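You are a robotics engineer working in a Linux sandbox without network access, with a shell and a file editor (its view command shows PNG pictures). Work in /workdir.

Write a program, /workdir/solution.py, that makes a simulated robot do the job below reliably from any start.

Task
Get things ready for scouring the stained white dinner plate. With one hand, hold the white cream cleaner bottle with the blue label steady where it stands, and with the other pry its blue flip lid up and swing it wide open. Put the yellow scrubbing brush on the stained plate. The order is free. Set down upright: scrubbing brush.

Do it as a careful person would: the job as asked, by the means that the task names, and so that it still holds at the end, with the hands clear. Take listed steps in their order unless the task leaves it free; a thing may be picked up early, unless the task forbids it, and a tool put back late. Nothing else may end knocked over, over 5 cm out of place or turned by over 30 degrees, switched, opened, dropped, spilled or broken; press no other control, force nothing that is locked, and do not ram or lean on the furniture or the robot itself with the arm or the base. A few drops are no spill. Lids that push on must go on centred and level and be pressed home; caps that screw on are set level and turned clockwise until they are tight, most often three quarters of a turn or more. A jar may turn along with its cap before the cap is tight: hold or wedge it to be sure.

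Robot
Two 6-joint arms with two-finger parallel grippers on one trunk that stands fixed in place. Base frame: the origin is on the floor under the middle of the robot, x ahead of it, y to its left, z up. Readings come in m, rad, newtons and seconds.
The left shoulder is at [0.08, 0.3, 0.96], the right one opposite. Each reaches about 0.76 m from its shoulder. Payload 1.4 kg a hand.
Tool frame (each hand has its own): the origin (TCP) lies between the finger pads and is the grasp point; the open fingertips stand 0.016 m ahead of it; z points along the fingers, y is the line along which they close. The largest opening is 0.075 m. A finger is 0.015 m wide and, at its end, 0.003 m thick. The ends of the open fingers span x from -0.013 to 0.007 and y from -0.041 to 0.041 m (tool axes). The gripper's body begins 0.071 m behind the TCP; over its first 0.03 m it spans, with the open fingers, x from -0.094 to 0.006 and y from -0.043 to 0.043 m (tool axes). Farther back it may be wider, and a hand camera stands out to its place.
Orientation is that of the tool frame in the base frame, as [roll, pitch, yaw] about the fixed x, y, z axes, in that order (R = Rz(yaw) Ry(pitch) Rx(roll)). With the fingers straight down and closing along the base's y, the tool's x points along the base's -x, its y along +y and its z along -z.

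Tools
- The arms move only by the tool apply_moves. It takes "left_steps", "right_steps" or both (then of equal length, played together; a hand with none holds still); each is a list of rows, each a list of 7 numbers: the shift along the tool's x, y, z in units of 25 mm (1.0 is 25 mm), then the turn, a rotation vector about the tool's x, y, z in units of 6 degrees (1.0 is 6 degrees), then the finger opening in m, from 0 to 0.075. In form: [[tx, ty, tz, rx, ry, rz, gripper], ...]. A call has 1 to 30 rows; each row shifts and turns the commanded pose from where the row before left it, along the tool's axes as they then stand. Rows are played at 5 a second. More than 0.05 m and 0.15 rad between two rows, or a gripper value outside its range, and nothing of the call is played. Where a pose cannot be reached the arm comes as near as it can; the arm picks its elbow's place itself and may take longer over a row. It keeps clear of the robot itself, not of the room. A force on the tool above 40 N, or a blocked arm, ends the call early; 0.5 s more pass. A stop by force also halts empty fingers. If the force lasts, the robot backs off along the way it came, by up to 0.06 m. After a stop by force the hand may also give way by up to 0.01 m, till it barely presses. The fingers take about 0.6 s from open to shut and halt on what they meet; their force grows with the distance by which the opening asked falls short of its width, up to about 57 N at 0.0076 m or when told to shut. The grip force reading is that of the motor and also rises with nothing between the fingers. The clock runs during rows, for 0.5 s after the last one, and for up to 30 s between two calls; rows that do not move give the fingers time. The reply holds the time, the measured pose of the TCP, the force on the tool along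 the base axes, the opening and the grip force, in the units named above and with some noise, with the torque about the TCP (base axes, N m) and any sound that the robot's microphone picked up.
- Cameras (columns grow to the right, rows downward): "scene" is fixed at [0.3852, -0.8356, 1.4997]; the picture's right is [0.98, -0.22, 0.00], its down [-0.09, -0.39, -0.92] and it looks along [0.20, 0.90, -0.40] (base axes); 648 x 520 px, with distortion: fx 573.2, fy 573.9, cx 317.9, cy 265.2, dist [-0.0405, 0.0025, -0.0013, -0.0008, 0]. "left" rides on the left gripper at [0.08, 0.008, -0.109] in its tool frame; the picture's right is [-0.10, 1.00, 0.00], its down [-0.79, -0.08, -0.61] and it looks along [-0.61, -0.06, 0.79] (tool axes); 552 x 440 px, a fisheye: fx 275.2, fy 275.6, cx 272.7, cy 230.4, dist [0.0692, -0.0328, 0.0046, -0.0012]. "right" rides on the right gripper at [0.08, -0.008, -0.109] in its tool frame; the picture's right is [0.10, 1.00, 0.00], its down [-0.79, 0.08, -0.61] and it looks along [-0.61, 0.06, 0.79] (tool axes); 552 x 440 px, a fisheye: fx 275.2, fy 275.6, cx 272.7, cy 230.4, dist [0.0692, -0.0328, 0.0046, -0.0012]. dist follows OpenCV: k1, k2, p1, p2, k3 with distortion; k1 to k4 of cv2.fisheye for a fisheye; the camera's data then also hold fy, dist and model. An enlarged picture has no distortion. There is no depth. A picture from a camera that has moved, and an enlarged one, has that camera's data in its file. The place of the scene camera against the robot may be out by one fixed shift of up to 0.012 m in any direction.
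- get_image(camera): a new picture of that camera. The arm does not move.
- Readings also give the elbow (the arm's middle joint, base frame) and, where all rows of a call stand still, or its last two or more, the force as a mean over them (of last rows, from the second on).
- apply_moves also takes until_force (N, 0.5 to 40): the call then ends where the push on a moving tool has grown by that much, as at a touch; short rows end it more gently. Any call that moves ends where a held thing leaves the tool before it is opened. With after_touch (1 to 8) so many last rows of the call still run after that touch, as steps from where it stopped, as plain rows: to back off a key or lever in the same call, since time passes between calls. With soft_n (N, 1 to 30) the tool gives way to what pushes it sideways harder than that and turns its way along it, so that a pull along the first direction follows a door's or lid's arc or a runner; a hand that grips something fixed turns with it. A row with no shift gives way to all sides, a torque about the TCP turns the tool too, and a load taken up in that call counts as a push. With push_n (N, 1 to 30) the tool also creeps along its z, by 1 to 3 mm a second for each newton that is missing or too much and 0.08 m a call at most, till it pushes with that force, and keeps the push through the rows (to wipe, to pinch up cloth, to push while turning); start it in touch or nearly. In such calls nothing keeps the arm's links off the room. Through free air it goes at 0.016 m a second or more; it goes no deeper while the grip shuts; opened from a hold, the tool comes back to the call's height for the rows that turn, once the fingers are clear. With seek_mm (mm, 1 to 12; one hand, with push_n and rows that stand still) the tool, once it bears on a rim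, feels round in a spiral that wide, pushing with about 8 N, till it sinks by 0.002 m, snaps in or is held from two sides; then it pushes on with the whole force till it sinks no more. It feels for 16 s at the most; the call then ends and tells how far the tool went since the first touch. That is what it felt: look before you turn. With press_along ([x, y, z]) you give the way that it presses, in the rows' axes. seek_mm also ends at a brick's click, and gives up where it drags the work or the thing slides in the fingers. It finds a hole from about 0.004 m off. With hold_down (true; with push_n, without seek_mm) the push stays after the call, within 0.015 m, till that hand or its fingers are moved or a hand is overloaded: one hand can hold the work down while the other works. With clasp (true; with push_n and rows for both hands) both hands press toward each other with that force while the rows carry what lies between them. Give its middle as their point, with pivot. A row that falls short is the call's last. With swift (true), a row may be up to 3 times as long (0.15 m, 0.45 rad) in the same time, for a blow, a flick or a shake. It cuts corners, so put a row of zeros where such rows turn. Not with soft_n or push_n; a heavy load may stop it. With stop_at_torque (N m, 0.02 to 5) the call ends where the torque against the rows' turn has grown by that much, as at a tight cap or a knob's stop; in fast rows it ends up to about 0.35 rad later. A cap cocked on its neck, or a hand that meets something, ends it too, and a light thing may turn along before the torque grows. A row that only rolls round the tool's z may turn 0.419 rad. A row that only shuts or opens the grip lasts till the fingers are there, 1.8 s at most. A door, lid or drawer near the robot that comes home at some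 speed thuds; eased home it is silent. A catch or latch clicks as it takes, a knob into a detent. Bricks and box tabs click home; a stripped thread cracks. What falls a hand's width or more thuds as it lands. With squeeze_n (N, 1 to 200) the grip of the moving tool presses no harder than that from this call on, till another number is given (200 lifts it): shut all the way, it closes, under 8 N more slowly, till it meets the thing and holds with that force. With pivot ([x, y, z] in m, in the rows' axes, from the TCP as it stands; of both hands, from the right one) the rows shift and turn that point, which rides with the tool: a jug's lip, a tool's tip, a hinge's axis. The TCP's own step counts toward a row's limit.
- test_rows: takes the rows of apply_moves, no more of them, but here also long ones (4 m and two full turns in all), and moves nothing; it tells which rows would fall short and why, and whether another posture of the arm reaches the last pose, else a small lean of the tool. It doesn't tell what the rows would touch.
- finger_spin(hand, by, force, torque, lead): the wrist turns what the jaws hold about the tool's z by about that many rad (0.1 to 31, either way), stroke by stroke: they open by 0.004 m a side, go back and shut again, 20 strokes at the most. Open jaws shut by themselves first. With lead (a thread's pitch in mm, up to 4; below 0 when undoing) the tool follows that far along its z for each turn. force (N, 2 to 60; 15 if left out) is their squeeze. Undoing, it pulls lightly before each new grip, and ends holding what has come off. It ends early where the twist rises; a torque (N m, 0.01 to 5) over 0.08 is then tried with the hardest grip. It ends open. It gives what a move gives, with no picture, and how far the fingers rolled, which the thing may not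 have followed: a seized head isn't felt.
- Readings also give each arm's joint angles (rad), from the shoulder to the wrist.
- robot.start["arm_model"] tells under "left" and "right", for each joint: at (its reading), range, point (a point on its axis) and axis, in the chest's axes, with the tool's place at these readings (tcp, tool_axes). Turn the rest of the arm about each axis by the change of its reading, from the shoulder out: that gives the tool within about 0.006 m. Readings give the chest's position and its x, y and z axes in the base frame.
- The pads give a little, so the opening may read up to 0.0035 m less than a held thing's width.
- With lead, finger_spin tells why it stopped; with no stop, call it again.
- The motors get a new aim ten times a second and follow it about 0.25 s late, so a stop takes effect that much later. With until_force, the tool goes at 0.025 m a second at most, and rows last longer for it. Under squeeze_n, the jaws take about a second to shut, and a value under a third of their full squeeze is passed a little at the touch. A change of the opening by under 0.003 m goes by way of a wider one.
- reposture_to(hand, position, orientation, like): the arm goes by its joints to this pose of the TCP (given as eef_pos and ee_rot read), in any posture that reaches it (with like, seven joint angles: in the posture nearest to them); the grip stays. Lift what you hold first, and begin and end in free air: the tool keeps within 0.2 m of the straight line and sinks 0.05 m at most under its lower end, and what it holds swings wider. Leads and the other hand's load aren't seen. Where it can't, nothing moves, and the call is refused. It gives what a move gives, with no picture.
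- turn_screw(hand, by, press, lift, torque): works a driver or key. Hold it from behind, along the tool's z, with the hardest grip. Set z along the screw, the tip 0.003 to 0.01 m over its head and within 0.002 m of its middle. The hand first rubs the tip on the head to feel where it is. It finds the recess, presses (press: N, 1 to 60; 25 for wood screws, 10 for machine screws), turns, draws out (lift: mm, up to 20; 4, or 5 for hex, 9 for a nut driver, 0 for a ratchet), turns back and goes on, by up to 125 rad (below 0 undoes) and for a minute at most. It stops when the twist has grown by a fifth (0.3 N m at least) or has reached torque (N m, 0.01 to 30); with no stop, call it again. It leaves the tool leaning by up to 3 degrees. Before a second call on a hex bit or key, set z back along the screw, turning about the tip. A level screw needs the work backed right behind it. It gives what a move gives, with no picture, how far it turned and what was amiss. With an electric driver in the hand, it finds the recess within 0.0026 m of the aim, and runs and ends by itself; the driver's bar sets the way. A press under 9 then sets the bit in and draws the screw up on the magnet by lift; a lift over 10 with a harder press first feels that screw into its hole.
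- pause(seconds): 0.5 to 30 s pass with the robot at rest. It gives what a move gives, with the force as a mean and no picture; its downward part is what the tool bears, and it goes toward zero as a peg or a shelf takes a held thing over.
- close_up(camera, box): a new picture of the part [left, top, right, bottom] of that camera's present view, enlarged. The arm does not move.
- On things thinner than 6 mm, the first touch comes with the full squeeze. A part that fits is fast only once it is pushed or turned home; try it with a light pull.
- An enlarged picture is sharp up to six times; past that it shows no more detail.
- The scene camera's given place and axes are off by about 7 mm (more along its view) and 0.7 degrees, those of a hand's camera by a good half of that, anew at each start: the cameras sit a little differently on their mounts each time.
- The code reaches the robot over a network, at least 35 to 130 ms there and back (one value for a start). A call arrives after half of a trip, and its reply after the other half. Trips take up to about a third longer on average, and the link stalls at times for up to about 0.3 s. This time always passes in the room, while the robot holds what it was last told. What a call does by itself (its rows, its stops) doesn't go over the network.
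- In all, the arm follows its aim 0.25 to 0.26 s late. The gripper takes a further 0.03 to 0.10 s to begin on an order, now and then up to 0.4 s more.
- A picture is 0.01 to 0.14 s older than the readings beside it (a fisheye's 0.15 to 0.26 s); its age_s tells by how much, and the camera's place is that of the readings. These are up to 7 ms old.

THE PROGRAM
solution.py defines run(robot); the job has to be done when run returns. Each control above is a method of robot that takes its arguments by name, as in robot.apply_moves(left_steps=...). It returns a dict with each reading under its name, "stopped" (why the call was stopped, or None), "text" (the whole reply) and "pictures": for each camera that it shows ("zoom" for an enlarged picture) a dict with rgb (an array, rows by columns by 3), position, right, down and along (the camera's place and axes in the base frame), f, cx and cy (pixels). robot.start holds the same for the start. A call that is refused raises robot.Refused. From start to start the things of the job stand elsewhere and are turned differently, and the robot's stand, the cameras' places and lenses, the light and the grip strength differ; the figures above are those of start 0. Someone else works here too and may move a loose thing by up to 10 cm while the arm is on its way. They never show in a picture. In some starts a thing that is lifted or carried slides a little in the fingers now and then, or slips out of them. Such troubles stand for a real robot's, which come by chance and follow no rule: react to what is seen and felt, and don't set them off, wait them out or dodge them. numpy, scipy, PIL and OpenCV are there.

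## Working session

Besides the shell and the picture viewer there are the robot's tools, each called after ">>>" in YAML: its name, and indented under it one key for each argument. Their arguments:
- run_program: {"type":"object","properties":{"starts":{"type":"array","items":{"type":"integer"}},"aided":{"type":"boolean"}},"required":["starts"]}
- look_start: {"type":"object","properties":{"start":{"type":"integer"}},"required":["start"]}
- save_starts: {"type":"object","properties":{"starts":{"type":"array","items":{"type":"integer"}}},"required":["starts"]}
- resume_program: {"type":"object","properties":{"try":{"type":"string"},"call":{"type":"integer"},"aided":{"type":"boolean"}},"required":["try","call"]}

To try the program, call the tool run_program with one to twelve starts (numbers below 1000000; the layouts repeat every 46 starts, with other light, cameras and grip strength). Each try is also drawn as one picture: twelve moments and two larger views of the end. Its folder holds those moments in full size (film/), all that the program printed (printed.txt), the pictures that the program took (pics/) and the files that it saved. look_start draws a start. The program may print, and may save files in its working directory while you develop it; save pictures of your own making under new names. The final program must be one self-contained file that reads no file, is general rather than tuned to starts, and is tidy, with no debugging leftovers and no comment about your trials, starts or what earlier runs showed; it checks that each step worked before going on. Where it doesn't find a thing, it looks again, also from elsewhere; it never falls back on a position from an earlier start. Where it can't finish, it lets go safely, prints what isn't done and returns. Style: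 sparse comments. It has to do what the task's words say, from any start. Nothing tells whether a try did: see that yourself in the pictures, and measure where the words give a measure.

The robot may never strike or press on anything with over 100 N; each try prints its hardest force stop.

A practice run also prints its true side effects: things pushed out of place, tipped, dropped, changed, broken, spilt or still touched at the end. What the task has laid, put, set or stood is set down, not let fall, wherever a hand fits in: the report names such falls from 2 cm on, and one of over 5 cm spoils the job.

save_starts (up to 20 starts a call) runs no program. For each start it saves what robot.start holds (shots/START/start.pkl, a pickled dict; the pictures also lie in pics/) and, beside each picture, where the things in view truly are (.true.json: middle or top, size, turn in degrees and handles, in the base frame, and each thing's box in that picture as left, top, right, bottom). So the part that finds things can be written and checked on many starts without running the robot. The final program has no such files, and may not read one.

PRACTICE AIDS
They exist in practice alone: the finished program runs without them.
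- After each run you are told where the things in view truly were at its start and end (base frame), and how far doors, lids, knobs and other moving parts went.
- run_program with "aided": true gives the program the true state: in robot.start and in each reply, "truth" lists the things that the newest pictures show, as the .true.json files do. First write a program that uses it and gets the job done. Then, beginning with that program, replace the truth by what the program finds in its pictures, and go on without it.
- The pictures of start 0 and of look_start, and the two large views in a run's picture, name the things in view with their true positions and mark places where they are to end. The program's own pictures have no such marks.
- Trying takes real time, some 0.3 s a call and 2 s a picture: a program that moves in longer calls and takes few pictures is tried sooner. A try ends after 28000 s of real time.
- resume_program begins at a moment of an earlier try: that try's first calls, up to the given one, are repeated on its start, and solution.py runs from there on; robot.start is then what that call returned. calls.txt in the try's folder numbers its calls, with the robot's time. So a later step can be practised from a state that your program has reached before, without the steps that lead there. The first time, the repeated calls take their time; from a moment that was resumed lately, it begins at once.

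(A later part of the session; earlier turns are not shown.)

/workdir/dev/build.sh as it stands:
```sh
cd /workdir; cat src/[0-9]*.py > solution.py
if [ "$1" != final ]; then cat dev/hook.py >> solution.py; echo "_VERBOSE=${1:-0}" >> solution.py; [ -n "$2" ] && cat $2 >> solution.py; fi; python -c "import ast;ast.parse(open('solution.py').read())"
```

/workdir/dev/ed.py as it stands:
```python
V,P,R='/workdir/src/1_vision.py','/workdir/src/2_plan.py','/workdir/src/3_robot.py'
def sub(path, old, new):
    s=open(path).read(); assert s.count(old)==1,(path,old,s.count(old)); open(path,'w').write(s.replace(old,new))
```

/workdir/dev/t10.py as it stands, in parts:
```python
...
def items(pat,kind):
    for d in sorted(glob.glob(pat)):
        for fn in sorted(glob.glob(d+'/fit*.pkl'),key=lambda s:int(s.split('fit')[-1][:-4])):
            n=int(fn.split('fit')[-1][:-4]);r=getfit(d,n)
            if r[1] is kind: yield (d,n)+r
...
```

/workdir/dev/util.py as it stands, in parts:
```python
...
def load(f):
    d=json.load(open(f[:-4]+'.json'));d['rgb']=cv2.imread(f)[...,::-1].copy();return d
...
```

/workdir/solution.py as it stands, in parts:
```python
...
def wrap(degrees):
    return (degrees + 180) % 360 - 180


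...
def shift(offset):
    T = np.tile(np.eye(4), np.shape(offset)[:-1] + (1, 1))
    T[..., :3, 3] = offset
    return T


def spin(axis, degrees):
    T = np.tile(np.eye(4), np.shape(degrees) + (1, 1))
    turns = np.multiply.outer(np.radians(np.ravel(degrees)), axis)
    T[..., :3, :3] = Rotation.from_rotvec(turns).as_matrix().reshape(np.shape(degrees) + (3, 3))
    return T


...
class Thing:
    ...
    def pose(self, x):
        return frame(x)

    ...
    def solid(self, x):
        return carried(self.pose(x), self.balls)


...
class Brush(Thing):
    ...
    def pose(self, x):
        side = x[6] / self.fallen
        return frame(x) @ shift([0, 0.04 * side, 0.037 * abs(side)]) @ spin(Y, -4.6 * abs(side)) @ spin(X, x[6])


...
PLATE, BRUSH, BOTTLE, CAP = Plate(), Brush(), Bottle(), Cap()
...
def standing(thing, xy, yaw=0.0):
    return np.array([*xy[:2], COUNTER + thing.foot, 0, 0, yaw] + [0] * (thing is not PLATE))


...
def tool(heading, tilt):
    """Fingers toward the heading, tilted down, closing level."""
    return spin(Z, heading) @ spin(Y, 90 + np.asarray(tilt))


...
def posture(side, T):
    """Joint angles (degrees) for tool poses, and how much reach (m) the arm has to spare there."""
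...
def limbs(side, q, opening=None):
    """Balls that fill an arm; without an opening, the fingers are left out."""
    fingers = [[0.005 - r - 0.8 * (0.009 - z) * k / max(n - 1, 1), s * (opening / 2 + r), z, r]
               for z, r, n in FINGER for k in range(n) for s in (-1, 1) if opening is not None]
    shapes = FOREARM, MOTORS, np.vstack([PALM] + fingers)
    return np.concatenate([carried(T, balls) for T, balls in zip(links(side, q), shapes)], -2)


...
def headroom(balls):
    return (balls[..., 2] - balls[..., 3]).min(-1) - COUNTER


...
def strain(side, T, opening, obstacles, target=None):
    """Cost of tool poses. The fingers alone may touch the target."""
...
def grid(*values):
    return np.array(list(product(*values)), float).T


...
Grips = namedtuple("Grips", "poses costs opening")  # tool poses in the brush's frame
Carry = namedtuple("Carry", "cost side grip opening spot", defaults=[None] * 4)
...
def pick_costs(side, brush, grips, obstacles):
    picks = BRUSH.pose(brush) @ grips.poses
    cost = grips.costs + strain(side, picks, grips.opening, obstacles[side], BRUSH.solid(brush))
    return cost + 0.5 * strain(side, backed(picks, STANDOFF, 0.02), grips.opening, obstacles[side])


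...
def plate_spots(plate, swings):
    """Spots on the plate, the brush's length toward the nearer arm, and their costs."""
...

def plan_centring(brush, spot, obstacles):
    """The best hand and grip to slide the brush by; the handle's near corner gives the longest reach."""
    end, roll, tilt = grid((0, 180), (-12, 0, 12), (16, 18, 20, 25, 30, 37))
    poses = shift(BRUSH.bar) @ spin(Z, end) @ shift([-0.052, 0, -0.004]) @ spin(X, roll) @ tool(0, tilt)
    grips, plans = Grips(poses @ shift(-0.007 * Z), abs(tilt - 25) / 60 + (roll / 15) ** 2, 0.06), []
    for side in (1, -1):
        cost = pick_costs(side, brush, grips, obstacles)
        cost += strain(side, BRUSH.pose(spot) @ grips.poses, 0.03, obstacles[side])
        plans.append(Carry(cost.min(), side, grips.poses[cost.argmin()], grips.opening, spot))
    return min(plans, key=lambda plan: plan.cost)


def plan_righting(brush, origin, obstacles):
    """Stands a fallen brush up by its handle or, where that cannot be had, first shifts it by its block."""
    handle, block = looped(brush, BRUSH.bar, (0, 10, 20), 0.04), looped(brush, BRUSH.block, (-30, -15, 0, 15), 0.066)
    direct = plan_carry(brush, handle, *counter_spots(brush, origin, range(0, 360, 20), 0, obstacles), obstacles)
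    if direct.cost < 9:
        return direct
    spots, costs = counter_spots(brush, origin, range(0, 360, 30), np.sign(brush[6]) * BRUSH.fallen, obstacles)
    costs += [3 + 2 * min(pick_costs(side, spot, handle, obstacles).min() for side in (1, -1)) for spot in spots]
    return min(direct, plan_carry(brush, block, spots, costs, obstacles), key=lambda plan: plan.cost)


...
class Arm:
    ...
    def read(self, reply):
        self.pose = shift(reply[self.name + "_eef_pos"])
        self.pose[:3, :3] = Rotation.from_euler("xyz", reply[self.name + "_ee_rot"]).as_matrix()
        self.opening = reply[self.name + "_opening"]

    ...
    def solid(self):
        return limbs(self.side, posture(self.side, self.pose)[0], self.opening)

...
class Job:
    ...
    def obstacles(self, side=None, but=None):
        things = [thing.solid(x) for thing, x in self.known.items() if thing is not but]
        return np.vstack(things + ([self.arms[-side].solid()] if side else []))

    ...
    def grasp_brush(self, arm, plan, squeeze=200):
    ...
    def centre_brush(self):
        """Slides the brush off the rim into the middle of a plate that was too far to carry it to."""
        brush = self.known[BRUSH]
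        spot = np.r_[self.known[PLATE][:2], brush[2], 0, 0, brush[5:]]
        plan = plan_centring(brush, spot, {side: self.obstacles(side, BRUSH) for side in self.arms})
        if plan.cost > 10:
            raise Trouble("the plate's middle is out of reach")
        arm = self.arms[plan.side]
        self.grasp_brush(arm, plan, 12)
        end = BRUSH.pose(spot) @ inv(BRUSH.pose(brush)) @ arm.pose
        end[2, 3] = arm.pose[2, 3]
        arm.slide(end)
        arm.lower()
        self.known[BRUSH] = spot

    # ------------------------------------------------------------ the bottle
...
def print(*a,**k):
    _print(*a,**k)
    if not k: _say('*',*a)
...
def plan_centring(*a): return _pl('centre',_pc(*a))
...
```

```bash
cd /workdir && for s in 465 346 481; do echo == $s; sed '/plan hold/,$d' runs/059_start$s/dbg.txt | grep -v "Bottle\|mount" | cut -c1-150; done
```

```text
== 465
fit01 c12 Plate q0.97 [817 -180 904|0.8 0.2 -1.0] true [820 -194 900|0.0 0.0 -90.0] S 0.04
fit03 c16 Brush q0.76 [524 -57 898|5.5 -4.3 232.2|0] true [514 -81 900|0.0 0.0 -138.0] S 0.04
fit04 c16 Brush q0.59 [538 -52 922|-1.2 5.6 53.3|106] true [514 -81 900|0.0 0.0 -138.0] S 0.04
fit05 c16 Brush q0.58 [540 -48 919|6.3 -4.0 65.4|-106] true [514 -81 900|0.0 0.0 -138.0] S 0.04
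fit06 c16 Brush q0.56 [503 -57 908|-10.9 2.4 36.6|80] true [514 -81 900|0.0 0.0 -138.0] S 0.04
fit07 c16 Brush q0.56 [538 -33 926|-3.4 -3.0 52.2|-80] true [514 -81 900|0.0 0.0 -138.0] S 0.04
plan brush 8.1 -1 h-168 t16 r36 w60 [787 -184 911|0.0 0.0 169.0|0]
fit08 c19 Brush q0.76 [526 -51 900|5.7 -4.7 232.8|0] true [514 -81 900|0.0 0.0 -138.0] S 0.11
fit09 c21 Brush q0.76 [525 -52 900|5.6 -4.6 232.7|0] true [514 -81 900|0.0 0.0 -138.0] S 0.11
fit10 c22 Brush q0.76 [516 -70 904|3.9 -3.0 229.4|0] true [514 -81 900|0.0 0.0 -138.0] H 0.05
  settle right 2 [1.1 0.  0.3] [-0.   0.2  0. ] stretch [2. 0. 3.]
fit11 c27 Brush q0.85 [513 -78 900|0.6 1.0 225.8|-0] true [514 -81 900|0.0 0.0 -138.0] H 0.015
  settle right 2 [-0.7  0.   0. ] [-0.1 -0.1 -0.1] stretch [0. 1. 1.]
fit12 c32 Brush q0.82 [514 -80 900|0.7 1.7 224.2|-0] true [514 -81 900|0.0 0.0 -138.0] H 0.015
  settle right 2 [ 1.5 -1.   0.5] [0.4 0.2 0.1] stretch [1. 0. 1.]
  c37 jaws right (0, 200) 0.025 [-0.1  1.2  0.2] [-0.3  0.1 -0. ]
  carry [-16, -3, 4, -1, -1, 0, -1, 0, -2]
  settle right 3 [  0.9  -6.4 -12.9] [ 0.3 -0.3  0. ] stretch [ 4.  2. 19.]
fit13 c53 Plate q0.84 [816 -179 900|0.9 0.2 -1.5] true [820 -194 900|0.0 0.0 -90.0] S 0.11
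fit14 c54 Brush q0.86 [750 -175 947|2.7 5.9 152.5|-0] true [758 -187 941|6.0 0.0 153.0] S 0.05
  settle right 3 [  7.6 -18.6 -26.6] [ 0.2  0.2 -0.1] stretch [ 4.  1. 22.]
  lower 5 [-2.5  3.9  3.1] [-1.  -0.9  0.4] 0.025
fit15 c70 Plate q0.80 [816 -179 900|0.9 0.3 -1.3] true [820 -194 900|0.0 0.0 -90.0] S 0.04
fit17 c74 Brush q0.95 [759 -185 913|2.9 6.9 151.9|0] true [768 -200 905|7.0 0.0 153.0] S 0.04
plan centre 152.8 -1 h-177 t16 r12 w60 [816 -179 908|0.0 0.0 151.9|0]
* the plate's middle is out of reach
fit18 c76 Plate q0.80 [816 -179 900|0.9 0.3 -1.3] true [820 -194 900|0.0 0.0 -90.0] S 0.04
fit20 c80 Brush q0.95 [759 -184 913|2.9 6.9 151.8|0] true [768 -200 905|7.0 0.0 153.0] S 0.04
plan centre 153.2 -1 h-177 t16 r12 w60 [816 -179 908|0.0 0.0 151.8|0]
* the plate's middle is out of reach
fit21 c82 Plate q0.80 [816 -179 900|0.9 0.3 -1.2] true [820 -194 900|0.0 0.0 -90.0] S 0.04
fit23 c86 Brush q0.95 [759 -184 913|2.9 6.9 151.8|0] true [768 -200 905|7.0 0.0 153.0] S 0.04
== 346
fit01 c12 Plate q0.95 [845 -176 925|-0.2 -0.6 -0.5] true [820 -160 900|0.0 0.0 -90.0] S 0.04
fit03 c16 Brush q0.83 [602 -57 894|0.6 -0.5 42.2|-0] true [579 -39 900|0.0 0.0 41.0] S 0.04
plan brush 7.1 -1 h-7 t15 r-24 w60 [815 -181 911|0.0 0.0 19.0|0]
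fit04 c19 Brush q0.83 [602 -55 894|0.5 -0.6 42.3|-0] true [579 -39 900|0.0 0.0 41.0] S 0.11
fit05 c21 Brush q0.84 [602 -55 894|0.5 -0.6 42.3|-0] true [579 -39 900|0.0 0.0 41.0] S 0.11
fit06 c22 Brush q0.95 [579 -36 909|-0.2 -1.3 42.2|-0] true [579 -39 900|0.0 0.0 41.0] H 0.05
  settle right 1 [ 0.6 -0.5 -0. ] [ 0.3  0.  -0.1] stretch [-0.  1.  0.]
fit07 c25 Brush q0.93 [581 -34 909|-0.2 -1.4 42.0|-0] true [579 -39 900|0.0 0.0 41.0] H 0.015
  settle right 1 [-1.1 -0.6  0. ] [-0.  -0.1 -0. ] stretch [-1.  1. -1.]
fit08 c28 Brush q0.91 [580 -36 909|-0.0 -1.3 42.0|0] true [579 -39 900|0.0 0.0 41.0] H 0.015
  settle right 2 [0.  0.5 0.5] [-0.1  0.2  0.1] stretch [ 0. -1.  1.]
  c33 jaws right (0, 200) 0.026 [-0.5 -1.6 -0.1] [ 0.3 -0.1 -0.1]
c36 apply_moves stopped in row 2 (right hand): the held thing left the tool; the commanded pose is now the measured one []
* the right hand was stopped: stopped in row 2 (right hand): the held thing left the tool; the commanded pose is now the measured one
fit09 c41 Plate q0.95 [845 -176 900|-0.2 -0.6 -0.5] true [820 -160 900|0.0 0.0 -90.0] S 0.04
fit11 c45 Brush q0.37 [603 -89 888|0.5 5.0 241.7|-0] true [581 -120 879|106.0 0.0 44.0] S 0.04
fit12 c45 Brush q0.57 [604 -142 893|0.4 1.1 46.7|106] true [581 -120 879|106.0 0.0 44.0] S 0.04
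fit13 c45 Brush q0.54 [612 -214 863|5.1 -0.4 63.5|-105] true [581 -120 879|106.0 0.0 44.0] S 0.04
fit14 c45 Brush q0.51 [595 -112 895|9.0 6.7 57.9|80] true [581 -120 879|106.0 0.0 44.0] S 0.04
fit15 c45 Brush q0.47 [599 -94 894|6.4 -8.2 255.6|-80] true [581 -120 879|106.0 0.0 44.0] S 0.04
fit16 c46 Brush q0.38 [602 -88 889|0.1 5.8 241.1|-0] true [581 -120 879|106.0 0.0 44.0] S 0.04
fit17 c46 Brush q0.57 [604 -141 893|0.6 1.2 46.8|106] true [581 -120 879|106.0 0.0 44.0] S 0.04
fit18 c46 Brush q0.55 [612 -212 863|5.1 -0.4 63.1|-105] true [581 -120 879|106.0 0.0 44.0] S 0.04
fit19 c46 Brush q0.51 [596 -127 890|9.1 7.3 55.6|80] true [581 -120 879|106.0 0.0 44.0] S 0.04
fit20 c46 Brush q0.48 [600 -100 892|6.4 -8.4 256.5|-80] true [581 -120 879|106.0 0.0 44.0] S 0.04
fit21 c47 Brush q0.40 [625 -102 891|7.8 5.8 282.1|-0] true [581 -120 879|106.0 0.0 44.0] S 0.04
fit22 c47 Brush q0.57 [604 -145 892|0.4 1.2 46.6|106] true [581 -120 879|106.0 0.0 44.0] S 0.04
fit23 c47 Brush q0.54 [613 -220 861|4.9 -0.7 63.0|-106] true [581 -120 879|106.0 0.0 44.0] S 0.04
fit24 c47 Brush q0.52 [597 -122 891|9.2 7.3 56.9|80] true [581 -120 879|106.0 0.0 44.0] S 0.04
fit25 c47 Brush q0.51 [591 -163 874|10.1 0.3 242.4|-80] true [581 -120 879|106.0 0.0 44.0] S 0.04
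fit26 c49 Brush q0.54 [633 -147 863|8.2 4.4 325.6|0] true [581 -120 879|106.0 0.0 44.0] H 0.04
fit27 c49 Brush q0.52 [629 -158 877|9.5 1.0 97.0|106] true [581 -120 879|106.0 0.0 44.0] H 0.04
fit28 c49 Brush q0.49 [608 -137 886|2.1 -0.7 54.7|-105] true [581 -120 879|106.0 0.0 44.0] H 0.04
fit29 c49 Brush q0.58 [598 -140 878|0.9 11.6 -1.9|80] true [581 -120 879|106.0 0.0 44.0] H 0.04
fit30 c49 Brush q0.54 [585 -114 888|-0.3 9.5 164.3|-80] true [581 -120 879|106.0 0.0 44.0] H 0.04
fit31 c50 Brush q0.53 [577 -183 853|9.7 3.9 241.6|-0] true [581 -120 879|106.0 0.0 44.0] H 0.04
fit32 c50 Brush q0.88 [562 -144 895|-0.4 0.5 45.8|105] true [581 -120 879|106.0 0.0 44.0] H 0.04
plan right 6.6 -1 h-45 t-0 r-90 w40 [550 -144 900|0.0 0.0 45.8|0]
fit33 c53 Brush q0.54 [603 -132 896|0.3 0.6 47.3|106] true [581 -120 879|106.0 0.0 44.0] S 0.11
fit34 c55 Brush q0.54 [603 -131 897|0.2 0.7 46.8|106] true [581 -120 879|106.0 0.0 44.0] S 0.11
fit35 c56 Brush q0.95 [581 -117 907|1.3 0.7 44.7|106] true [581 -120 879|106.0 0.0 44.0] H 0.05
  settle right 3 [2.2 0.5 0.2] [-0.2  0.3  0.4] stretch [ 3. -1.  1.]
fit36 c63 Brush q0.87 [581 -118 907|1.5 0.8 44.9|106] true [581 -120 879|106.0 0.0 44.0] H 0.015
  settle right 3 [-4.  -0.2 -0.6] [ 0.1 -0.3 -0.3] stretch [ 0. -1. -5.]
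fit37 c70 Brush q0.82 [580 -119 906|1.0 0.5 44.9|105] true [581 -120 879|106.0 0.0 44.0] H 0.015
  settle right 2 [-0.4 -0.3  1.1] [ 0.4 -0.1  0.1] stretch [ 0. -1. -7.]
  c75 jaws right (0, 200) 0.0171 [ 0.2 -0.1 -0.1] [-0.  -0.   0.1]
  carry [-3, -3, -12, -2, -3, -4, -2, 3, 6]
  settle right 3 [-0.4 -1.8 -0.3] [ 0.4 -0.2 -0. ] stretch [1. 0. 9.]
fit38 c91 Brush q0.60 [570 -164 954|0.7 -0.2 47.4|-0] true [548 -145 959|0.0 0.0 47.0] S 0.05
  settle right 2 [-0.9 -0.2  1. ] [-0.2 -0.  -0.2] stretch [ 1. -1. 11.]
  lower 9 [-0.7 -1.6  1.7] [ 0.7 -0.  -0.1] 0.0171
fit39 c109 Plate q0.95 [844 -176 900|-0.2 -0.6 -0.5] true [820 -160 900|0.0 0.0 -90.0] S 0.04
fit41 c113 Brush q0.66 [580 -111 898|8.4 -11.3 254.9|0] true [531 -124 900|0.0 0.0 47.0] S 0.04
fit42 c113 Brush q0.47 [577 -148 902|-2.6 -2.1 85.8|105] true [531 -124 900|0.0 0.0 47.0] S 0.04
fit43 c113 Brush q0.46 [564 -236 885|-5.7 0.0 255.5|-105] true [531 -124 900|0.0 0.0 47.0] S 0.04
fit44 c113 Brush q0.39 [574 -166 891|2.2 -0.4 245.0|80] true [531 -124 900|0.0 0.0 47.0] S 0.04
fit45 c113 Brush q0.43 [554 -160 895|-0.4 3.2 265.0|-80] true [531 -124 900|0.0 0.0 47.0] S 0.04
fit46 c114 Brush q0.68 [580 -111 898|8.7 -11.3 255.0|0] true [531 -124 900|0.0 0.0 47.0] S 0.04
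fit47 c114 Brush q0.48 [577 -143 904|-2.9 -2.7 85.4|105] true [531 -124 900|0.0 0.0 47.0] S 0.04
fit48 c114 Brush q0.66 [593 -243 865|6.0 -7.0 86.3|-106] true [531 -124 900|0.0 0.0 47.0] S 0.04
fit49 c114 Brush q0.40 [574 -155 896|2.2 -0.7 245.1|80] true [531 -124 900|0.0 0.0 47.0] S 0.04
fit50 c114 Brush q0.43 [555 -138 902|0.0 1.5 266.1|-80] true [531 -124 900|0.0 0.0 47.0] S 0.04
fit51 c115 Brush q0.71 [582 -194 869|7.8 -5.1 83.1|-0] true [531 -124 900|0.0 0.0 47.0] S 0.04
fit52 c115 Brush q0.49 [581 -89 928|5.3 3.0 82.4|106] true [531 -124 900|0.0 0.0 47.0] S 0.04
fit53 c115 Brush q0.63 [593 -238 867|6.0 -6.8 86.5|-106] true [531 -124 900|0.0 0.0 47.0] S 0.04
fit54 c115 Brush q0.42 [587 -164 887|5.9 -2.8 256.6|80] true [531 -124 900|0.0 0.0 47.0] S 0.04
fit55 c115 Brush q0.43 [555 -139 901|0.1 1.5 266.1|-80] true [531 -124 900|0.0 0.0 47.0] S 0.04
fit56 c117 Brush q0.95 [515 -149 894|0.2 2.0 44.6|0] true [531 -124 900|0.0 0.0 47.0] H 0.04
plan brush 7.2 -1 h7 t15 r24 w60 [815 -181 911|0.0 0.0 -1.0|0]
fit57 c120 Brush q0.50 [554 -140 895|0.1 -0.3 47.0|-0] true [531 -124 900|0.0 0.0 47.0] S 0.11
fit58 c122 Brush q0.50 [554 -140 895|0.1 -0.3 46.9|-0] true [531 -124 900|0.0 0.0 47.0] S 0.11
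fit59 c123 Brush q0.91 [529 -125 906|-1.0 -1.3 47.6|-0] true [531 -124 900|0.0 0.0 47.0] H 0.05
  settle right 2 [-0.5  0.2  0. ] [0.  0.1 0.2] stretch [ 1.  0. -2.]
fit60 c128 Brush q0.90 [496 -170 906|0.5 -0.3 46.9|0] true [495 -171 900|0.0 0.0 47.0] H 0.015
  settle right 1 [ 1.  -0.6  0.6] [ 0.2 -0.1 -0.1] stretch [ 1.  0. -0.]
fit61 c131 Brush q0.83 [497 -171 907|0.9 -1.6 47.3|0] true [495 -171 900|0.0 0.0 47.0] H 0.015
  settle right 1 [-0.8 -0.5 -1. ] [-0.3 -0.3 -0.3] stretch [ 1.  1. -1.]
  c134 jaws right (0, 200) 0.026 [ 0.   0.2 -0.1] [-0.1 -0.  -0. ]
  carry [-13, -2, 4, 0, -4, -1, 0, -3, -2]
  settle right 3 [ 5.8 -2.3  2.2] [0.1 0.1 0.1] stretch [ 2.  1. 24.]
fit62 c150 Plate q0.83 [844 -175 900|-0.2 -0.7 19.9] true [820 -160 900|0.0 0.0 -90.0] S 0.11
fit63 c151 Brush q0.86 [841 -198 944|-4.3 -0.5 -1.2|-0] true [816 -178 943|5.0 0.0 -1.0] S 0.05
  settle right 1 [-0.9 -0.8 -0.8] [ 0.1  0.1 -0. ] stretch [ 3.  2. 20.]
  lower 4 [-2.   0.9 -0.5] [-0.2 -0.5  0. ] 0.0256
fit64 c162 Plate q0.76 [844 -176 900|-0.2 -0.6 -0.6] true [820 -160 900|0.0 0.0 -90.0] S 0.04
fit66 c166 Brush q0.94 [812 -185 910|0.2 5.4 -1.9|0] true [791 -167 905|6.0 0.0 -2.0] S 0.04
plan centre 2.3 -1 h3 t16 r12 w60 [844 -176 908|0.0 0.0 -1.9|0]
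fit67 c169 Brush q0.93 [811 -183 911|0.2 5.6 -2.7|0] true [791 -167 905|6.0 0.0 -2.0] S 0.11
fit68 c171 Brush q0.93 [812 -185 911|0.1 5.4 -2.0|0] true [791 -167 905|6.0 0.0 -2.0] S 0.11
fit69 c172 Brush q0.90 [789 -164 923|-0.7 5.2 -0.2|-0] true [791 -167 905|6.0 0.0 -2.0] H 0.05
  settle right 3 [-0.2  2.4  1. ] [-0.2 -0.1 -0. ] stretch [ 2. -0. -6.]
fit70 c179 Brush q0.82 [790 -165 923|-0.4 5.0 -0.5|0] true [791 -167 905|6.0 0.0 -2.0] H 0.015
  settle right 3 [ 4.7 -3.5  1.5] [ 0.2  0.5 -0.2] stretch [ 2.  1. -0.]
fit71 c186 Brush q0.82 [796 -166 925|-0.7 2.4 0.8|0] true [791 -167 905|6.0 0.0 -2.0] H 0.015
  settle right 2 [-0.3  0.8 -0.5] [-0.   0.3 -0.1] stretch [ 1. -0. -5.]
  c191 jaws right (0, 12) 0.027 [-0.7  0.6  0.1] [-0.1 -0.1 -0. ]
  slide [ 7.4 -3.6  3.4] [ 0.3  0.7 -0.1]
  lower 4 [-4.7 -0.1  2.1] [-0.3 -1.8  0.4] 0.0268
fit72 c205 Plate q0.76 [845 -175 900|-0.2 -0.6 -0.1] true [820 -160 900|0.0 0.0 -90.0] S 0.04
fit74 c209 Brush q0.93 [849 -170 904|0.9 -0.3 -4.6|0] true [825 -156 906|0.0 0.0 -4.0] S 0.04
== 481
fit01 c12 Plate q0.96 [817 -133 895|-0.9 -0.1 0.8] true [818 -125 900|0.0 0.0 92.0] S 0.04
fit03 c16 Brush q0.95 [545 -152 897|-1.7 -0.2 217.1|0] true [547 -146 900|0.0 0.0 -144.0] S 0.04
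plan brush 7.2 -1 h173 t15 r-24 w60 [788 -139 911|0.0 0.0 202.4|0]
fit04 c19 Brush q0.95 [545 -154 898|-1.5 0.1 217.6|0] true [547 -146 900|0.0 0.0 -144.0] S 0.11
fit05 c21 Brush q0.95 [545 -154 898|-1.5 0.1 217.5|0] true [547 -146 900|0.0 0.0 -144.0] S 0.11
fit06 c22 Brush q0.95 [549 -141 893|0.5 1.5 216.4|-0] true [547 -146 900|0.0 0.0 -144.0] H 0.05
  settle right 1 [ 0.  -0.3 -0.9] [ 0.1 -0.1 -0.1] stretch [ 1.  1. -0.]
fit07 c25 Brush q0.92 [549 -143 894|0.1 1.7 216.7|0] true [547 -146 900|0.0 0.0 -144.0] H 0.015
  settle right 1 [-0.3 -0.1 -0. ] [ 0. -0.  0.] stretch [ 1.  1. -1.]
fit08 c28 Brush q0.89 [549 -144 895|0.3 1.8 216.7|0] true [547 -146 900|0.0 0.0 -144.0] H 0.015
  settle right 1 [0.8 1.1 0.1] [ 0.1  0.3 -0.1] stretch [1. 0. 0.]
  c31 jaws right (0, 200) 0.026 [-0.9 -1.1  0.1] [ 0.1 -0.2  0.1]
  carry [-20, -3, 6, 0, -2, 0, -1, -2, 2]
  settle right 3 [ 2.7  1.8 -1.4] [-0.1 -0.1 -0.2] stretch [ 3.  1. 24.]
fit09 c47 Plate q0.79 [817 -133 900|-0.9 -0.1 22.0] true [818 -125 900|0.0 0.0 92.0] S 0.11
fit10 c48 Brush q0.86 [779 -146 950|-2.3 0.2 206.4|0] true [780 -139 951|1.0 0.0 -155.0] S 0.05
  settle right 1 [ 2.4  1.6 -9.5] [-0.  -0.4 -0. ] stretch [ 3.  1. 21.]
  lower 6 [-3.2 -1.3  2.1] [ 0.6 -0.9  0. ] 0.026
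fit11 c61 Plate q0.78 [817 -133 900|-0.9 -0.1 0.8] true [818 -125 900|0.0 0.0 92.0] S 0.04
fit13 c65 Brush q0.95 [781 -144 912|-5.1 5.4 207.1|0] true [786 -133 905|6.0 0.0 -154.0] S 0.04
plan centre 3.0 -1 h177 t16 r-12 w60 [817 -133 908|0.0 0.0 207.1|0]
fit14 c68 Brush q0.95 [781 -144 912|-5.2 5.4 207.3|0] true [786 -133 905|6.0 0.0 -154.0] S 0.11
fit15 c70 Brush q0.95 [781 -144 913|-5.2 5.4 207.3|0] true [786 -133 905|6.0 0.0 -154.0] S 0.11
fit16 c71 Brush q0.96 [785 -129 908|-2.5 6.7 205.8|0] true [786 -133 905|6.0 0.0 -154.0] H 0.05
  settle right 2 [1.7 0.1 0.7] [ 0.1 -0.  -0. ] stretch [ 2.  0. -1.]
fit17 c76 Brush q0.83 [785 -131 910|-1.8 7.3 205.1|-0] true [786 -133 905|6.0 0.0 -154.0] H 0.015
  settle right 3 [-2.   0.5  0.1] [-0.  -0.  -0.1] stretch [ 1. -0.  2.]
fit18 c83 Brush q0.88 [785 -132 911|-2.2 6.9 206.4|-0] true [786 -133 905|6.0 0.0 -154.0] H 0.015
  settle right 1 [-1.  -1.1 -0.7] [ 0.2 -0.2 -0.1] stretch [1. 1. 1.]
  c86 jaws right (0, 12) 0.0272 [-0.3  0.3 -0.3] [-0.1  0.1  0. ]
  slide [ 8.5  4.3 -4.8] [0.  0.3 0.1]
  lower 4 [-4.9 -0.6  2.5] [ 0.2 -1.6 -0.3] 0.0263
fit19 c100 Plate q0.79 [817 -133 900|-0.9 -0.1 0.8] true [818 -125 900|0.0 0.0 92.0] S 0.04
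fit21 c104 Brush q0.96 [811 -134 904|-2.3 -0.0 211.5|0] true [812 -125 906|0.0 0.0 -150.0] S 0.04
```

```bash
cd /workdir && cat > dev/e51.py <<'EOF'
import sys;sys.path.insert(0,'dev')
from ed import *
s=open(P).read();a=s.index('def plan_centring');b=s.index('def plan_righting')
open(P,'w').write(s[:a]+'''def plan_centring(brush, plate, obstacles):
    """The slide that takes the brush nearer the plate's middle; the handle's near corner gives the longest reach."""
    end, roll, tilt = grid((0, 180), range(-24, 25, 12), (16, 18, 20, 25, 30, 37))
    poses = shift(BRUSH.bar) @ spin(Z, end) @ shift([-0.052, 0, -0.004]) @ spin(X, roll) @ tool(0, tilt)
    grips = Grips(poses @ shift(-0.007 * Z), abs(tilt - 25) / 60 + (roll / 15) ** 2, 0.06)
    spots, extra = plate_spots(plate, range(-30, 31, 10))
    gain = norm(brush[:2] - plate[:2]) - norm(spots[:, :2] - plate[:2], axis=1)
    extra = 3 * extra + (wrap(spots[:, 5] - brush[5]) / 25) ** 2 + 100 * (gain < 0.01)
    ends, plans = np.stack([BRUSH.pose(spot) for spot in spots])[:, None] @ grips.poses, []
    for side in (1, -1):
        cost = pick_costs(side, brush, grips, obstacles) + strain(side, ends, 0.03, obstacles[side]) + extra[:, None]
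        n, k = np.unravel_index(cost.argmin(), cost.shape)
        plans.append(Carry(cost[n, k], side, grips.poses[k], grips.opening, spots[n]))
    return min(plans, key=lambda plan: plan.cost)


'''+s[b:])
sub(R,'''        spot = np.r_[self.known[PLATE][:2], brush[2], 0, 0, brush[5:]]
        plan = plan_centring(brush, spot, {side: self.obstacles(side, BRUSH) for side in self.arms})
        if plan.cost > 10:
''','''        plan = plan_centring(brush, self.known[PLATE], {side: self.obstacles(side, BRUSH) for side in self.arms})
        if plan.cost > 25:
''')
sub(R,'''        self.grasp_brush(arm, plan, 12)
        end = BRUSH.pose(spot) @ inv''','''        self.grasp_brush(arm, plan, 16)
        end = BRUSH.pose(plan.spot) @ inv''')
sub(R,'''        self.known[BRUSH] = spot
''','''        self.known[BRUSH] = plan.spot
''')
EOF
python dev/e51.py && bash dev/build.sh final && cat > dev/t53.py <<'EOF'
import sys,pickle,time;sys.path.insert(0,'/workdir');sys.path.insert(0,'/workdir/dev')
from solution import *
D=pickle.load(open('/workdir/dev/t50.pkl','rb'))
for s,brush,plate in ((5,[.759,-.185,.908,2.9,6.9,151.9,0],[.816,-.179]),(24,[.812,-.185,.908,.2,5.4,-1.9,0],[.844,-.176]),(21,[.781,-.144,.908,-5.1,5.4,207,0],[.817,-.133]),(27,[.762,-.093,.908,-3,6,211,0],[.803,-.082]),(27,[.782,-.083,.908,-3,6,211,0],[.823,-.072]),(21,[.80,-.13,.908,-3,6,170,0],[.845,-.12]),(10,[.794,-.182,.908,-3,5,35,0],[.82,-.183])):
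    ob=D[s][2];brush=np.array(brush);plate=standing(PLATE,plate)
    ob={k:np.vstack([v[:len(BOTTLE.balls)],PLATE.solid(plate),v[len(BOTTLE.balls)+len(PLATE.balls):]]) for k,v in ob.items()}
    t=time.time();p=plan_centring(brush,plate,ob);G=p.grip
    q,reach=posture(p.side,BRUSH.pose(p.spot)@G);body=limbs(p.side,q,0.03);body0=limbs(p.side,posture(p.side,BRUSH.pose(brush)@G)[0],0.06)
    print(s,'cost %.1f side %d tilt %.0f roll %.0f left %.0f turn %.0f reach %.0f head %.0f/%.0f  %.1fs'%(p.cost,p.side,np.degrees(np.arcsin(-G[2,2])),np.degrees(np.arcsin(G[2,1])),norm(p.spot[:2]-plate[:2])*1000,wrap(p.spot[5]-brush[5]),reach*1000,headroom(body0)*1000,headroom(body)*1000,time.time()-t))
EOF
python dev/t53.py; bash dev/build.sh 0
```

```text
5 cost 4.4 side -1 tilt 15 roll 24 left 0 turn 17 reach 23 head 38/18  0.2s
24 cost 2.1 side -1 tilt 16 roll 0 left 0 turn 11 reach 13 head 30/14  0.1s
21 cost 2.8 side -1 tilt 16 roll -12 left 10 turn -5 reach 22 head 34/15  0.1s
27 cost 2.4 side -1 tilt 16 roll 0 left 10 turn -15 reach 22 head 32/14  0.1s
27 cost 6.3 side -1 tilt 15 roll -24 left 10 turn -4 reach 7 head 35/18  0.1s
21 cost 19.2 side -1 tilt 15 roll 24 left 20 turn 13 reach 8 head 30/18  0.1s
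10 cost 2.2 side -1 tilt 16 roll -12 left 0 turn -6 reach 27 head 32/15  0.1s
```

>>> run_program:
  starts: [465,579,562,564,574,597,554,577]
  aided: true

```text
start 465: the program ran to its end; ended at 541 s after 365 calls; force stops 0; side effects: none; picture: runs/060_start465/film.png
truly, at the start (base frame, m): cream cleaner middle [0.522, 0.207, 1.003], turned 86.0 degrees; cream cleaner flip lid middle [0.522, 0.207, 1.11], turned to -0.0 degrees (shut 0.0, open 150.0); scrubbing brush middle [0.514, -0.081, 0.942], turned -138.0 degrees; dinner plate middle [0.82, -0.194, 0.912], turned -90.0 degrees; dishwasher power button middle [0.445, 0.28, 0.771], slid to -0.0 (shut 0.0, open 0.002); dishwasher program dial middle [0.436, 0.22, 0.777], turned to 0.0 degrees (shut 0.0, open 240.0); dishwasher start button middle [0.445, -0.06, 0.771], slid to -0.0 (shut 0.0, open 0.002); middle cupboard drawer middle [0.656, -0.386, 0.771], slid to 0.0 (shut 0.0, open 0.473)
truly, at the end (base frame, m): cream cleaner middle [0.521, 0.207, 1.003], turned 87.0 degrees; cream cleaner flip lid middle [0.482, 0.209, 1.114], turned to 150.0 degrees (shut 0.0, open 150.0); scrubbing brush middle [0.819, -0.183, 0.948], turned -169.0 degrees; dinner plate middle [0.822, -0.194, 0.912], turned -90.0 degrees; dishwasher program dial middle [0.436, 0.22, 0.777], turned to 0.0 degrees (shut 0.0, open 240.0); dishwasher power button middle [0.445, 0.28, 0.771], slid to -0.0 (shut 0.0, open 0.002)
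truly, parts that move: cream cleaner flip lid turns from 0 (shut) to 150 (open) degrees: -0 at the start, -0 to 150 on the way, 150 at the end; dishwasher power button slides from 0 (shut) to 2 (open) mm: -0 at the start, -0 to -0 on the way, -0 at the end; dishwasher program dial turns from 0 (shut) to 240 (open) degrees: 0 at the start, 0 to 0 on the way, 0 at the end; dishwasher start button slides from 0 (shut) to 2 (open) mm: -0 at the start, -0 to -0 on the way, -0 at the end; middle cupboard drawer slides from 0 (shut) to 473 (open) mm: 0 at the start, 0 to 0 on the way, 0 at the end
the right hand was stopped: stopped in row 2 (right hand): the held thing left the tool; the commanded pose is now the measured one
the right hand does not see the brush where it was
the right hand was stopped: stopped in row 3 (right hand): the held thing left the tool; the commanded pose is now the measured one

start 579: the program ran to its end; ended at 592 s after 369 calls; force stops 0; side effects: none; picture: runs/060_start579/film.png
truly, at the start (base frame, m): cream cleaner middle [0.632, 0.268, 1.003], turned -62.0 degrees; cream cleaner flip lid middle [0.632, 0.268, 1.11], turned to -0.0 degrees (shut 0.0, open 150.0); scrubbing brush middle [0.573, -0.041, 0.942], turned -93.0 degrees; dinner plate middle [0.803, -0.082, 0.912], turned 86.0 degrees; dishwasher power button middle [0.445, 0.23, 0.771], slid to -0.0 (shut 0.0, open 0.002); dishwasher program dial middle [0.436, 0.17, 0.777], turned to 0.0 degrees (shut 0.0, open 240.0); dishwasher start button middle [0.445, -0.11, 0.771], slid to -0.0 (shut 0.0, open 0.002); middle cupboard drawer middle [0.656, -0.436, 0.771], slid to 0.0 (shut 0.0, open 0.473)
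truly, at the end (base frame, m): cream cleaner middle [0.627, 0.26, 1.003], turned -62.0 degrees; cream cleaner flip lid middle [0.661, 0.279, 1.115], turned to 145.9 degrees (shut 0.0, open 150.0); scrubbing brush middle [0.803, -0.088, 0.948], turned -154.0 degrees; dinner plate middle [0.803, -0.082, 0.912], turned 86.0 degrees; dishwasher program dial middle [0.436, 0.17, 0.777], turned to 0.0 degrees (shut 0.0, open 240.0)
truly, parts that move: cream cleaner flip lid turns from 0 (shut) to 150 (open) degrees: -0 at the start, -0 to 145.9 on the way, 145.9 at the end; dishwasher power button slides from 0 (shut) to 2 (open) mm: -0 at the start, -0 to -0 on the way, -0 at the end; dishwasher program dial turns from 0 (shut) to 240 (open) degrees: 0 at the start, 0 to 0 on the way, 0 at the end; dishwasher start button slides from 0 (shut) to 2 (open) mm: -0 at the start, -0 to -0 on the way, -0 at the end; middle cupboard drawer slides from 0 (shut) to 473 (open) mm: 0 at the start, 0 to 0 on the way, 0 at the end; pull nozzle slides from 0 (shut) to 4 (open) mm: -0 at the start, -0 to -0 on the way, -0 at the end

start 562: the program ran to its end; ended at 391 s after 267 calls; force stops 0; side effects: none; picture: runs/060_start562/film.png
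truly, at the start (base frame, m): cream cleaner middle [0.602, 0.135, 1.003], turned 11.0 degrees; cream cleaner flip lid middle [0.602, 0.135, 1.11], turned to -0.0 degrees (shut 0.0, open 150.0); scrubbing brush middle [0.629, -0.169, 0.942], turned 87.0 degrees; dinner plate middle [0.82, -0.183, 0.912], turned -90.0 degrees; dishwasher start button middle [0.445, -0.26, 0.771], slid to -0.0 (shut 0.0, open 0.002); dishwasher power button middle [0.445, 0.08, 0.771], slid to -0.0 (shut 0.0, open 0.002); dishwasher program dial middle [0.436, 0.02, 0.777], turned to 0.0 degrees (shut 0.0, open 240.0)
truly, at the end (base frame, m): cream cleaner middle [0.601, 0.134, 1.003], turned 10.0 degrees; cream cleaner flip lid middle [0.594, 0.173, 1.115], turned to 145.9 degrees (shut 0.0, open 150.0); scrubbing brush middle [0.82, -0.186, 0.948], turned 19.0 degrees; dinner plate middle [0.82, -0.183, 0.912], turned -90.0 degrees; dishwasher start button middle [0.445, -0.26, 0.771], slid to -0.0 (shut 0.0, open 0.002)
truly, parts that move: cream cleaner flip lid turns from 0 (shut) to 150 (open) degrees: -0 at the start, -0 to 145.9 on the way, 145.9 at the end; dishwasher start button slides from 0 (shut) to 2 (open) mm: -0 at the start, -0 to -0 on the way, -0 at the end; dishwasher power button slides from 0 (shut) to 2 (open) mm: -0 at the start, -0 to -0 on the way, -0 at the end; dishwasher program dial turns from 0 (shut) to 240 (open) degrees: 0 at the start, 0 to 0 on the way, 0 at the end; pull nozzle slides from 0 (shut) to 4 (open) mm: -0 at the start, -0 to -0 on the way, -0 at the end

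start 564: the program ran to its end; ended at 387 s after 254 calls; force stops 0; side effects: none; picture: runs/060_start564/film.png
truly, at the start (base frame, m): cream cleaner middle [0.609, 0.203, 1.003], turned 84.0 degrees; cream cleaner flip lid middle [0.609, 0.203, 1.11], turned to -0.0 degrees (shut 0.0, open 150.0); scrubbing brush middle [0.512, -0.13, 0.942], turned -144.0 degrees; dinner plate middle [0.82, -0.201, 0.912], turned -90.0 degrees; dishwasher start button middle [0.445, -0.26, 0.771], slid to -0.0 (shut 0.0, open 0.002); dishwasher power button middle [0.445, 0.08, 0.771], slid to -0.0 (shut 0.0, open 0.002); dishwasher program dial middle [0.436, 0.02, 0.777], turned to 0.0 degrees (shut 0.0, open 240.0)
truly, at the end (base frame, m): cream cleaner middle [0.615, 0.203, 1.003], turned 71.0 degrees; cream cleaner flip lid middle [0.578, 0.216, 1.114], turned to 148.9 degrees (shut 0.0, open 150.0); scrubbing brush middle [0.822, -0.193, 0.948], turned 175.0 degrees; dinner plate middle [0.821, -0.201, 0.912], turned -90.0 degrees; dishwasher start button middle [0.445, -0.26, 0.771], slid to -0.0 (shut 0.0, open 0.002)
truly, parts that move: cream cleaner flip lid turns from 0 (shut) to 150 (open) degrees: -0 at the start, -0 to 148.9 on the way, 148.9 at the end; dishwasher start button slides from 0 (shut) to 2 (open) mm: -0 at the start, -0 to -0 on the way, -0 at the end; dishwasher power button slides from 0 (shut) to 2 (open) mm: -0 at the start, -0 to -0 on the way, -0 at the end; dishwasher program dial turns from 0 (shut) to 240 (open) degrees: 0 at the start, 0 to 0 on the way, 0 at the end; pull nozzle slides from 0 (shut) to 4 (open) mm: -0 at the start, -0 to -0 on the way, -0 at the end

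start 574: the program ran to its end; ended at 375 s after 244 calls; force stops 0; side effects: none; picture: runs/060_start574/film.png
truly, at the start (base frame, m): cream cleaner middle [0.492, 0.198, 1.003], turned 49.0 degrees; cream cleaner flip lid middle [0.492, 0.198, 1.11], turned to -0.0 degrees (shut 0.0, open 150.0); scrubbing brush middle [0.506, -0.078, 0.942], turned -122.0 degrees; dinner plate middle [0.82, -0.185, 0.912], turned -90.0 degrees; dishwasher start button middle [0.445, -0.26, 0.771], slid to -0.0 (shut 0.0, open 0.002); dishwasher power button middle [0.445, 0.08, 0.771], slid to -0.0 (shut 0.0, open 0.002); dishwasher program dial middle [0.436, 0.02, 0.777], turned to 0.0 degrees (shut 0.0, open 240.0)
truly, at the end (base frame, m): cream cleaner middle [0.493, 0.197, 1.003], turned 49.0 degrees; cream cleaner flip lid middle [0.463, 0.223, 1.114], turned to 150.0 degrees (shut 0.0, open 150.0); scrubbing brush middle [0.823, -0.188, 0.948], turned 176.0 degrees; dinner plate middle [0.819, -0.185, 0.912], turned -90.0 degrees; dishwasher start button middle [0.445, -0.26, 0.771], slid to -0.0 (shut 0.0, open 0.002)
truly, parts that move: cream cleaner flip lid turns from 0 (shut) to 150 (open) degrees: -0 at the start, -0 to 150 on the way, 150 at the end; dishwasher start button slides from 0 (shut) to 2 (open) mm: -0 at the start, -0 to -0 on the way, -0 at the end; dishwasher power button slides from 0 (shut) to 2 (open) mm: -0 at the start, -0 to -0 on the way, -0 at the end; dishwasher program dial turns from 0 (shut) to 240 (open) degrees: 0 at the start, 0 to 0 on the way, 0 at the end; pull nozzle slides from 0 (shut) to 4 (open) mm: -0 at the start, -0 to -0 on the way, -0 at the end
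the brush has been moved

start 597: the program ran to its end; ended at 402 s after 274 calls; force stops 0; side effects: none; picture: runs/060_start597/film.png
truly, at the start (base frame, m): cream cleaner middle [0.553, 0.063, 1.003], turned 147.0 degrees; cream cleaner flip lid middle [0.553, 0.063, 1.11], turned to -0.0 degrees (shut 0.0, open 150.0); scrubbing brush middle [0.563, -0.246, 0.942], turned 150.0 degrees; dinner plate middle [0.811, -0.17, 0.912], turned -90.0 degrees; dishwasher power button middle [0.495, 0.23, 0.771], slid to -0.0 (shut 0.0, open 0.002); dishwasher program dial middle [0.486, 0.17, 0.777], turned to 0.0 degrees (shut 0.0, open 240.0); dishwasher start button middle [0.495, -0.11, 0.771], slid to -0.0 (shut 0.0, open 0.002); middle cupboard drawer middle [0.706, -0.436, 0.771], slid to 0.0 (shut 0.0, open 0.473)
truly, at the end (base frame, m): cream cleaner middle [0.556, 0.069, 1.003], turned 148.0 degrees; cream cleaner flip lid middle [0.535, 0.035, 1.114], turned to 150.0 degrees (shut 0.0, open 150.0); scrubbing brush middle [0.813, -0.171, 0.948], turned -173.0 degrees; dinner plate middle [0.811, -0.17, 0.912], turned -90.0 degrees
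truly, parts that move: cream cleaner flip lid turns from 0 (shut) to 150 (open) degrees: -0 at the start, -0 to 150 on the way, 150 at the end; dishwasher power button slides from 0 (shut) to 2 (open) mm: -0 at the start, -0 to -0 on the way, -0 at the end; dishwasher program dial turns from 0 (shut) to 240 (open) degrees: 0 at the start, 0 to 0 on the way, 0 at the end; dishwasher start button slides from 0 (shut) to 2 (open) mm: -0 at the start, -0 to -0 on the way, -0 at the end; middle cupboard drawer slides from 0 (shut) to 473 (open) mm: 0 at the start, 0 to 0 on the way, 0 at the end

start 554: the program ran to its end; ended at 250 s after 166 calls; force stops 0; side effects: none; picture: runs/060_start554/film.png
truly, at the start (base frame, m): cream cleaner middle [0.592, 0.163, 1.003], turned 71.0 degrees; cream cleaner flip lid middle [0.592, 0.163, 1.11], turned to -0.0 degrees (shut 0.0, open 150.0); scrubbing brush middle [0.549, -0.143, 0.942], turned -46.0 degrees; dinner plate middle [0.823, -0.181, 0.912], turned -78.0 degrees; dishwasher start button middle [0.495, -0.21, 0.771], slid to -0.0 (shut 0.0, open 0.002); dishwasher power button middle [0.495, 0.13, 0.771], slid to -0.0 (shut 0.0, open 0.002); dishwasher program dial middle [0.486, 0.07, 0.777], turned to 0.0 degrees (shut 0.0, open 240.0); middle cupboard drawer middle [0.706, -0.536, 0.771], slid to 0.0 (shut 0.0, open 0.473)
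truly, at the end (base frame, m): cream cleaner middle [0.591, 0.164, 1.003], turned 71.0 degrees; cream cleaner flip lid middle [0.553, 0.177, 1.114], turned to 150.0 degrees (shut 0.0, open 150.0); scrubbing brush middle [0.822, -0.183, 0.948], turned -2.0 degrees; dinner plate middle [0.823, -0.181, 0.912], turned -78.0 degrees; dishwasher start button middle [0.495, -0.21, 0.771], slid to -0.0 (shut 0.0, open 0.002)
truly, parts that move: cream cleaner flip lid turns from 0 (shut) to 150 (open) degrees: -0 at the start, -0 to 150 on the way, 150 at the end; dishwasher start button slides from 0 (shut) to 2 (open) mm: -0 at the start, -0 to -0 on the way, -0 at the end; dishwasher power button slides from 0 (shut) to 2 (open) mm: -0 at the start, -0 to -0 on the way, -0 at the end; dishwasher program dial turns from 0 (shut) to 240 (open) degrees: 0 at the start, 0 to 0 on the way, 0 at the end; middle cupboard drawer slides from 0 (shut) to 473 (open) mm: 0 at the start, 0 to 0 on the way, 0 at the end

start 577: the program ran to its end; ended at 626 s after 412 calls; force stops 0; side effects: none; picture: runs/060_start577/film.png
truly, at the start (base frame, m): cream cleaner middle [0.621, 0.212, 1.003], turned 84.0 degrees; cream cleaner flip lid middle [0.621, 0.212, 1.11], turned to -0.0 degrees (shut 0.0, open 150.0); scrubbing brush middle [0.623, -0.103, 0.942], turned 89.0 degrees; dinner plate middle [0.82, -0.159, 0.912], turned -90.0 degrees; dishwasher start button middle [0.445, -0.26, 0.771], slid to -0.0 (shut 0.0, open 0.002); dishwasher power button middle [0.445, 0.08, 0.771], slid to -0.0 (shut 0.0, open 0.002); dishwasher program dial middle [0.436, 0.02, 0.777], turned to 0.0 degrees (shut 0.0, open 240.0)
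truly, at the end (base frame, m): cream cleaner middle [0.621, 0.209, 1.003], turned 80.0 degrees; cream cleaner flip lid middle [0.582, 0.216, 1.115], turned to 146.1 degrees (shut 0.0, open 150.0); scrubbing brush middle [0.828, -0.163, 0.948], turned 11.0 degrees; dinner plate middle [0.823, -0.158, 0.912], turned -90.0 degrees; dishwasher start button middle [0.445, -0.26, 0.771], slid to -0.0 (shut 0.0, open 0.002)
truly, parts that move: cream cleaner flip lid turns from 0 (shut) to 150 (open) degrees: -0 at the start, -0 to 146.1 on the way, 146.1 at the end; dishwasher start button slides from 0 (shut) to 2 (open) mm: -0 at the start, -0 to -0 on the way, -0 at the end; dishwasher power button slides from 0 (shut) to 2 (open) mm: -0 at the start, -0 to -0 on the way, -0 at the end; dishwasher program dial turns from 0 (shut) to 240 (open) degrees: 0 at the start, 0 to 0 on the way, 0 at the end; middle cupboard drawer slides from 0 (shut) to 473 (open) mm: 0 at the start, 0 to 0 on the way, 0 at the end; pull nozzle slides from 0 (shut) to 4 (open) mm: -0 at the start, -0 to -0 on the way, -0 at the end; plug ring turns from 0 (shut) to 100 (open) degrees: -0 at the start, -0 to -0 on the way, -0 at the end
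the brush has been moved
```

```bash
cd /workdir && for d in runs/060_*; do echo == $d; sed '/plan hold/,$d' $d/dbg.txt | sed -n '/plan centre/,$p' | grep "plan\|jaws\|slide\|^\*\|^c[0-9]\|Brush.*0.04$" | cut -c1-125; done
```

```text
== runs/060_start465
plan centre 1.5 -1 h180 t16 r0 w60 [816 -179 911|0.0 0.0 189.1|0]
  c246 jaws right (0, 16) 0.0259 [ 1.6 -0.9  0.5] [ 0.2  0.3 -0. ]
  slide [10.2  1.1 -0.3] [0.2 0.8 0.6]
fit124 c264 Brush q0.93 [816 -169 903|2.5 -0.6 193.4|-0] true [819 -183 906|0.0 0.0 -169.0] S 0.04
== runs/060_start554
== runs/060_start562
plan centre 1.6 -1 h0 t16 r0 w60 [821 -191 911|0.0 0.0 18.2|0]
  c101 jaws right (0, 16) 0.026 [ 0.5 -0.5 -0.2] [ 0.1 -0.   0. ]
  slide [ 6.8 -2.4  1.9] [-0.1  0.8  0.2]
fit21 c119 Brush q0.97 [822 -192 902|-0.9 1.2 19.3|-0] true [820 -186 906|0.0 0.0 19.0] S 0.04
== runs/060_start564
plan centre 2.6 -1 h-177 t16 r12 w60 [825 -202 911|0.0 0.0 177.3|0]
  c96 jaws right (0, 16) 0.0268 [-1.6  1.5  0.1] [-0.4 -0.1  0.1]
  slide [5.6 0.2 2.5] [ 0.2  0.7 -0.1]
fit26 c114 Brush q0.94 [827 -201 900|1.6 -0.4 174.7|-0] true [822 -193 906|0.0 0.0 175.0] S 0.04
== runs/060_start574
plan centre 2.4 -1 h-177 t16 r12 w60 [821 -183 911|0.0 0.0 178.7|0]
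  c117 jaws right (0, 16) 0.0274 [-2.   1.   0.4] [-0.2 -0.4  0.1]
  slide [ 1.9 -0.   0.6] [ 0.3  0.5 -0. ]
fit27 c134 Brush q0.96 [825 -183 901|-1.3 -0.8 176.2|0] true [823 -188 906|0.0 0.0 176.0] S 0.04
== runs/060_start577
plan centre 0.6 -1 h0 t18 r0 w60 [827 -166 911|0.0 0.0 9.9|0]
  c177 jaws right (0, 16) 0.0258 [-0.2 -0.   0. ] [ 0.2 -0.   0. ]
  slide [9.8 1.9 3.9] [-0.2  1.4  0.3]
fit54 c200 Brush q0.95 [830 -166 897|1.0 1.4 10.4|0] true [828 -163 906|0.0 0.0 11.0] S 0.04
== runs/060_start579
plan centre 3.4 -1 h177 t16 r-12 w60 [791 -67 911|0.0 0.0 207.7|0]
  c88 jaws right (0, 16) 0.026 [-0.8  0.2 -0.5] [-0.1  0.2  0.2]
  slide [4.5 1.3 1.3] [-0.1 -0.1 -0.4]
fit21 c105 Brush q0.94 [800 -69 904|2.4 0.1 207.2|-0] true [803 -88 906|0.0 0.0 -154.0] S 0.04
== runs/060_start597
plan centre 0.2 -1 h180 t20 r0 w60 [800 -178 911|0.0 0.0 189.4|0]
  c90 jaws right (0, 16) 0.0258 [-2.1 -0.  -0.7] [-0.  -0.2 -0. ]
  slide [ 6.9 -1.1  4.1] [ 0.1  0.8 -0.2]
fit21 c108 Brush q0.96 [802 -180 904|-0.9 0.9 188.3|0] true [813 -171 906|0.0 0.0 -173.0] S 0.04
```

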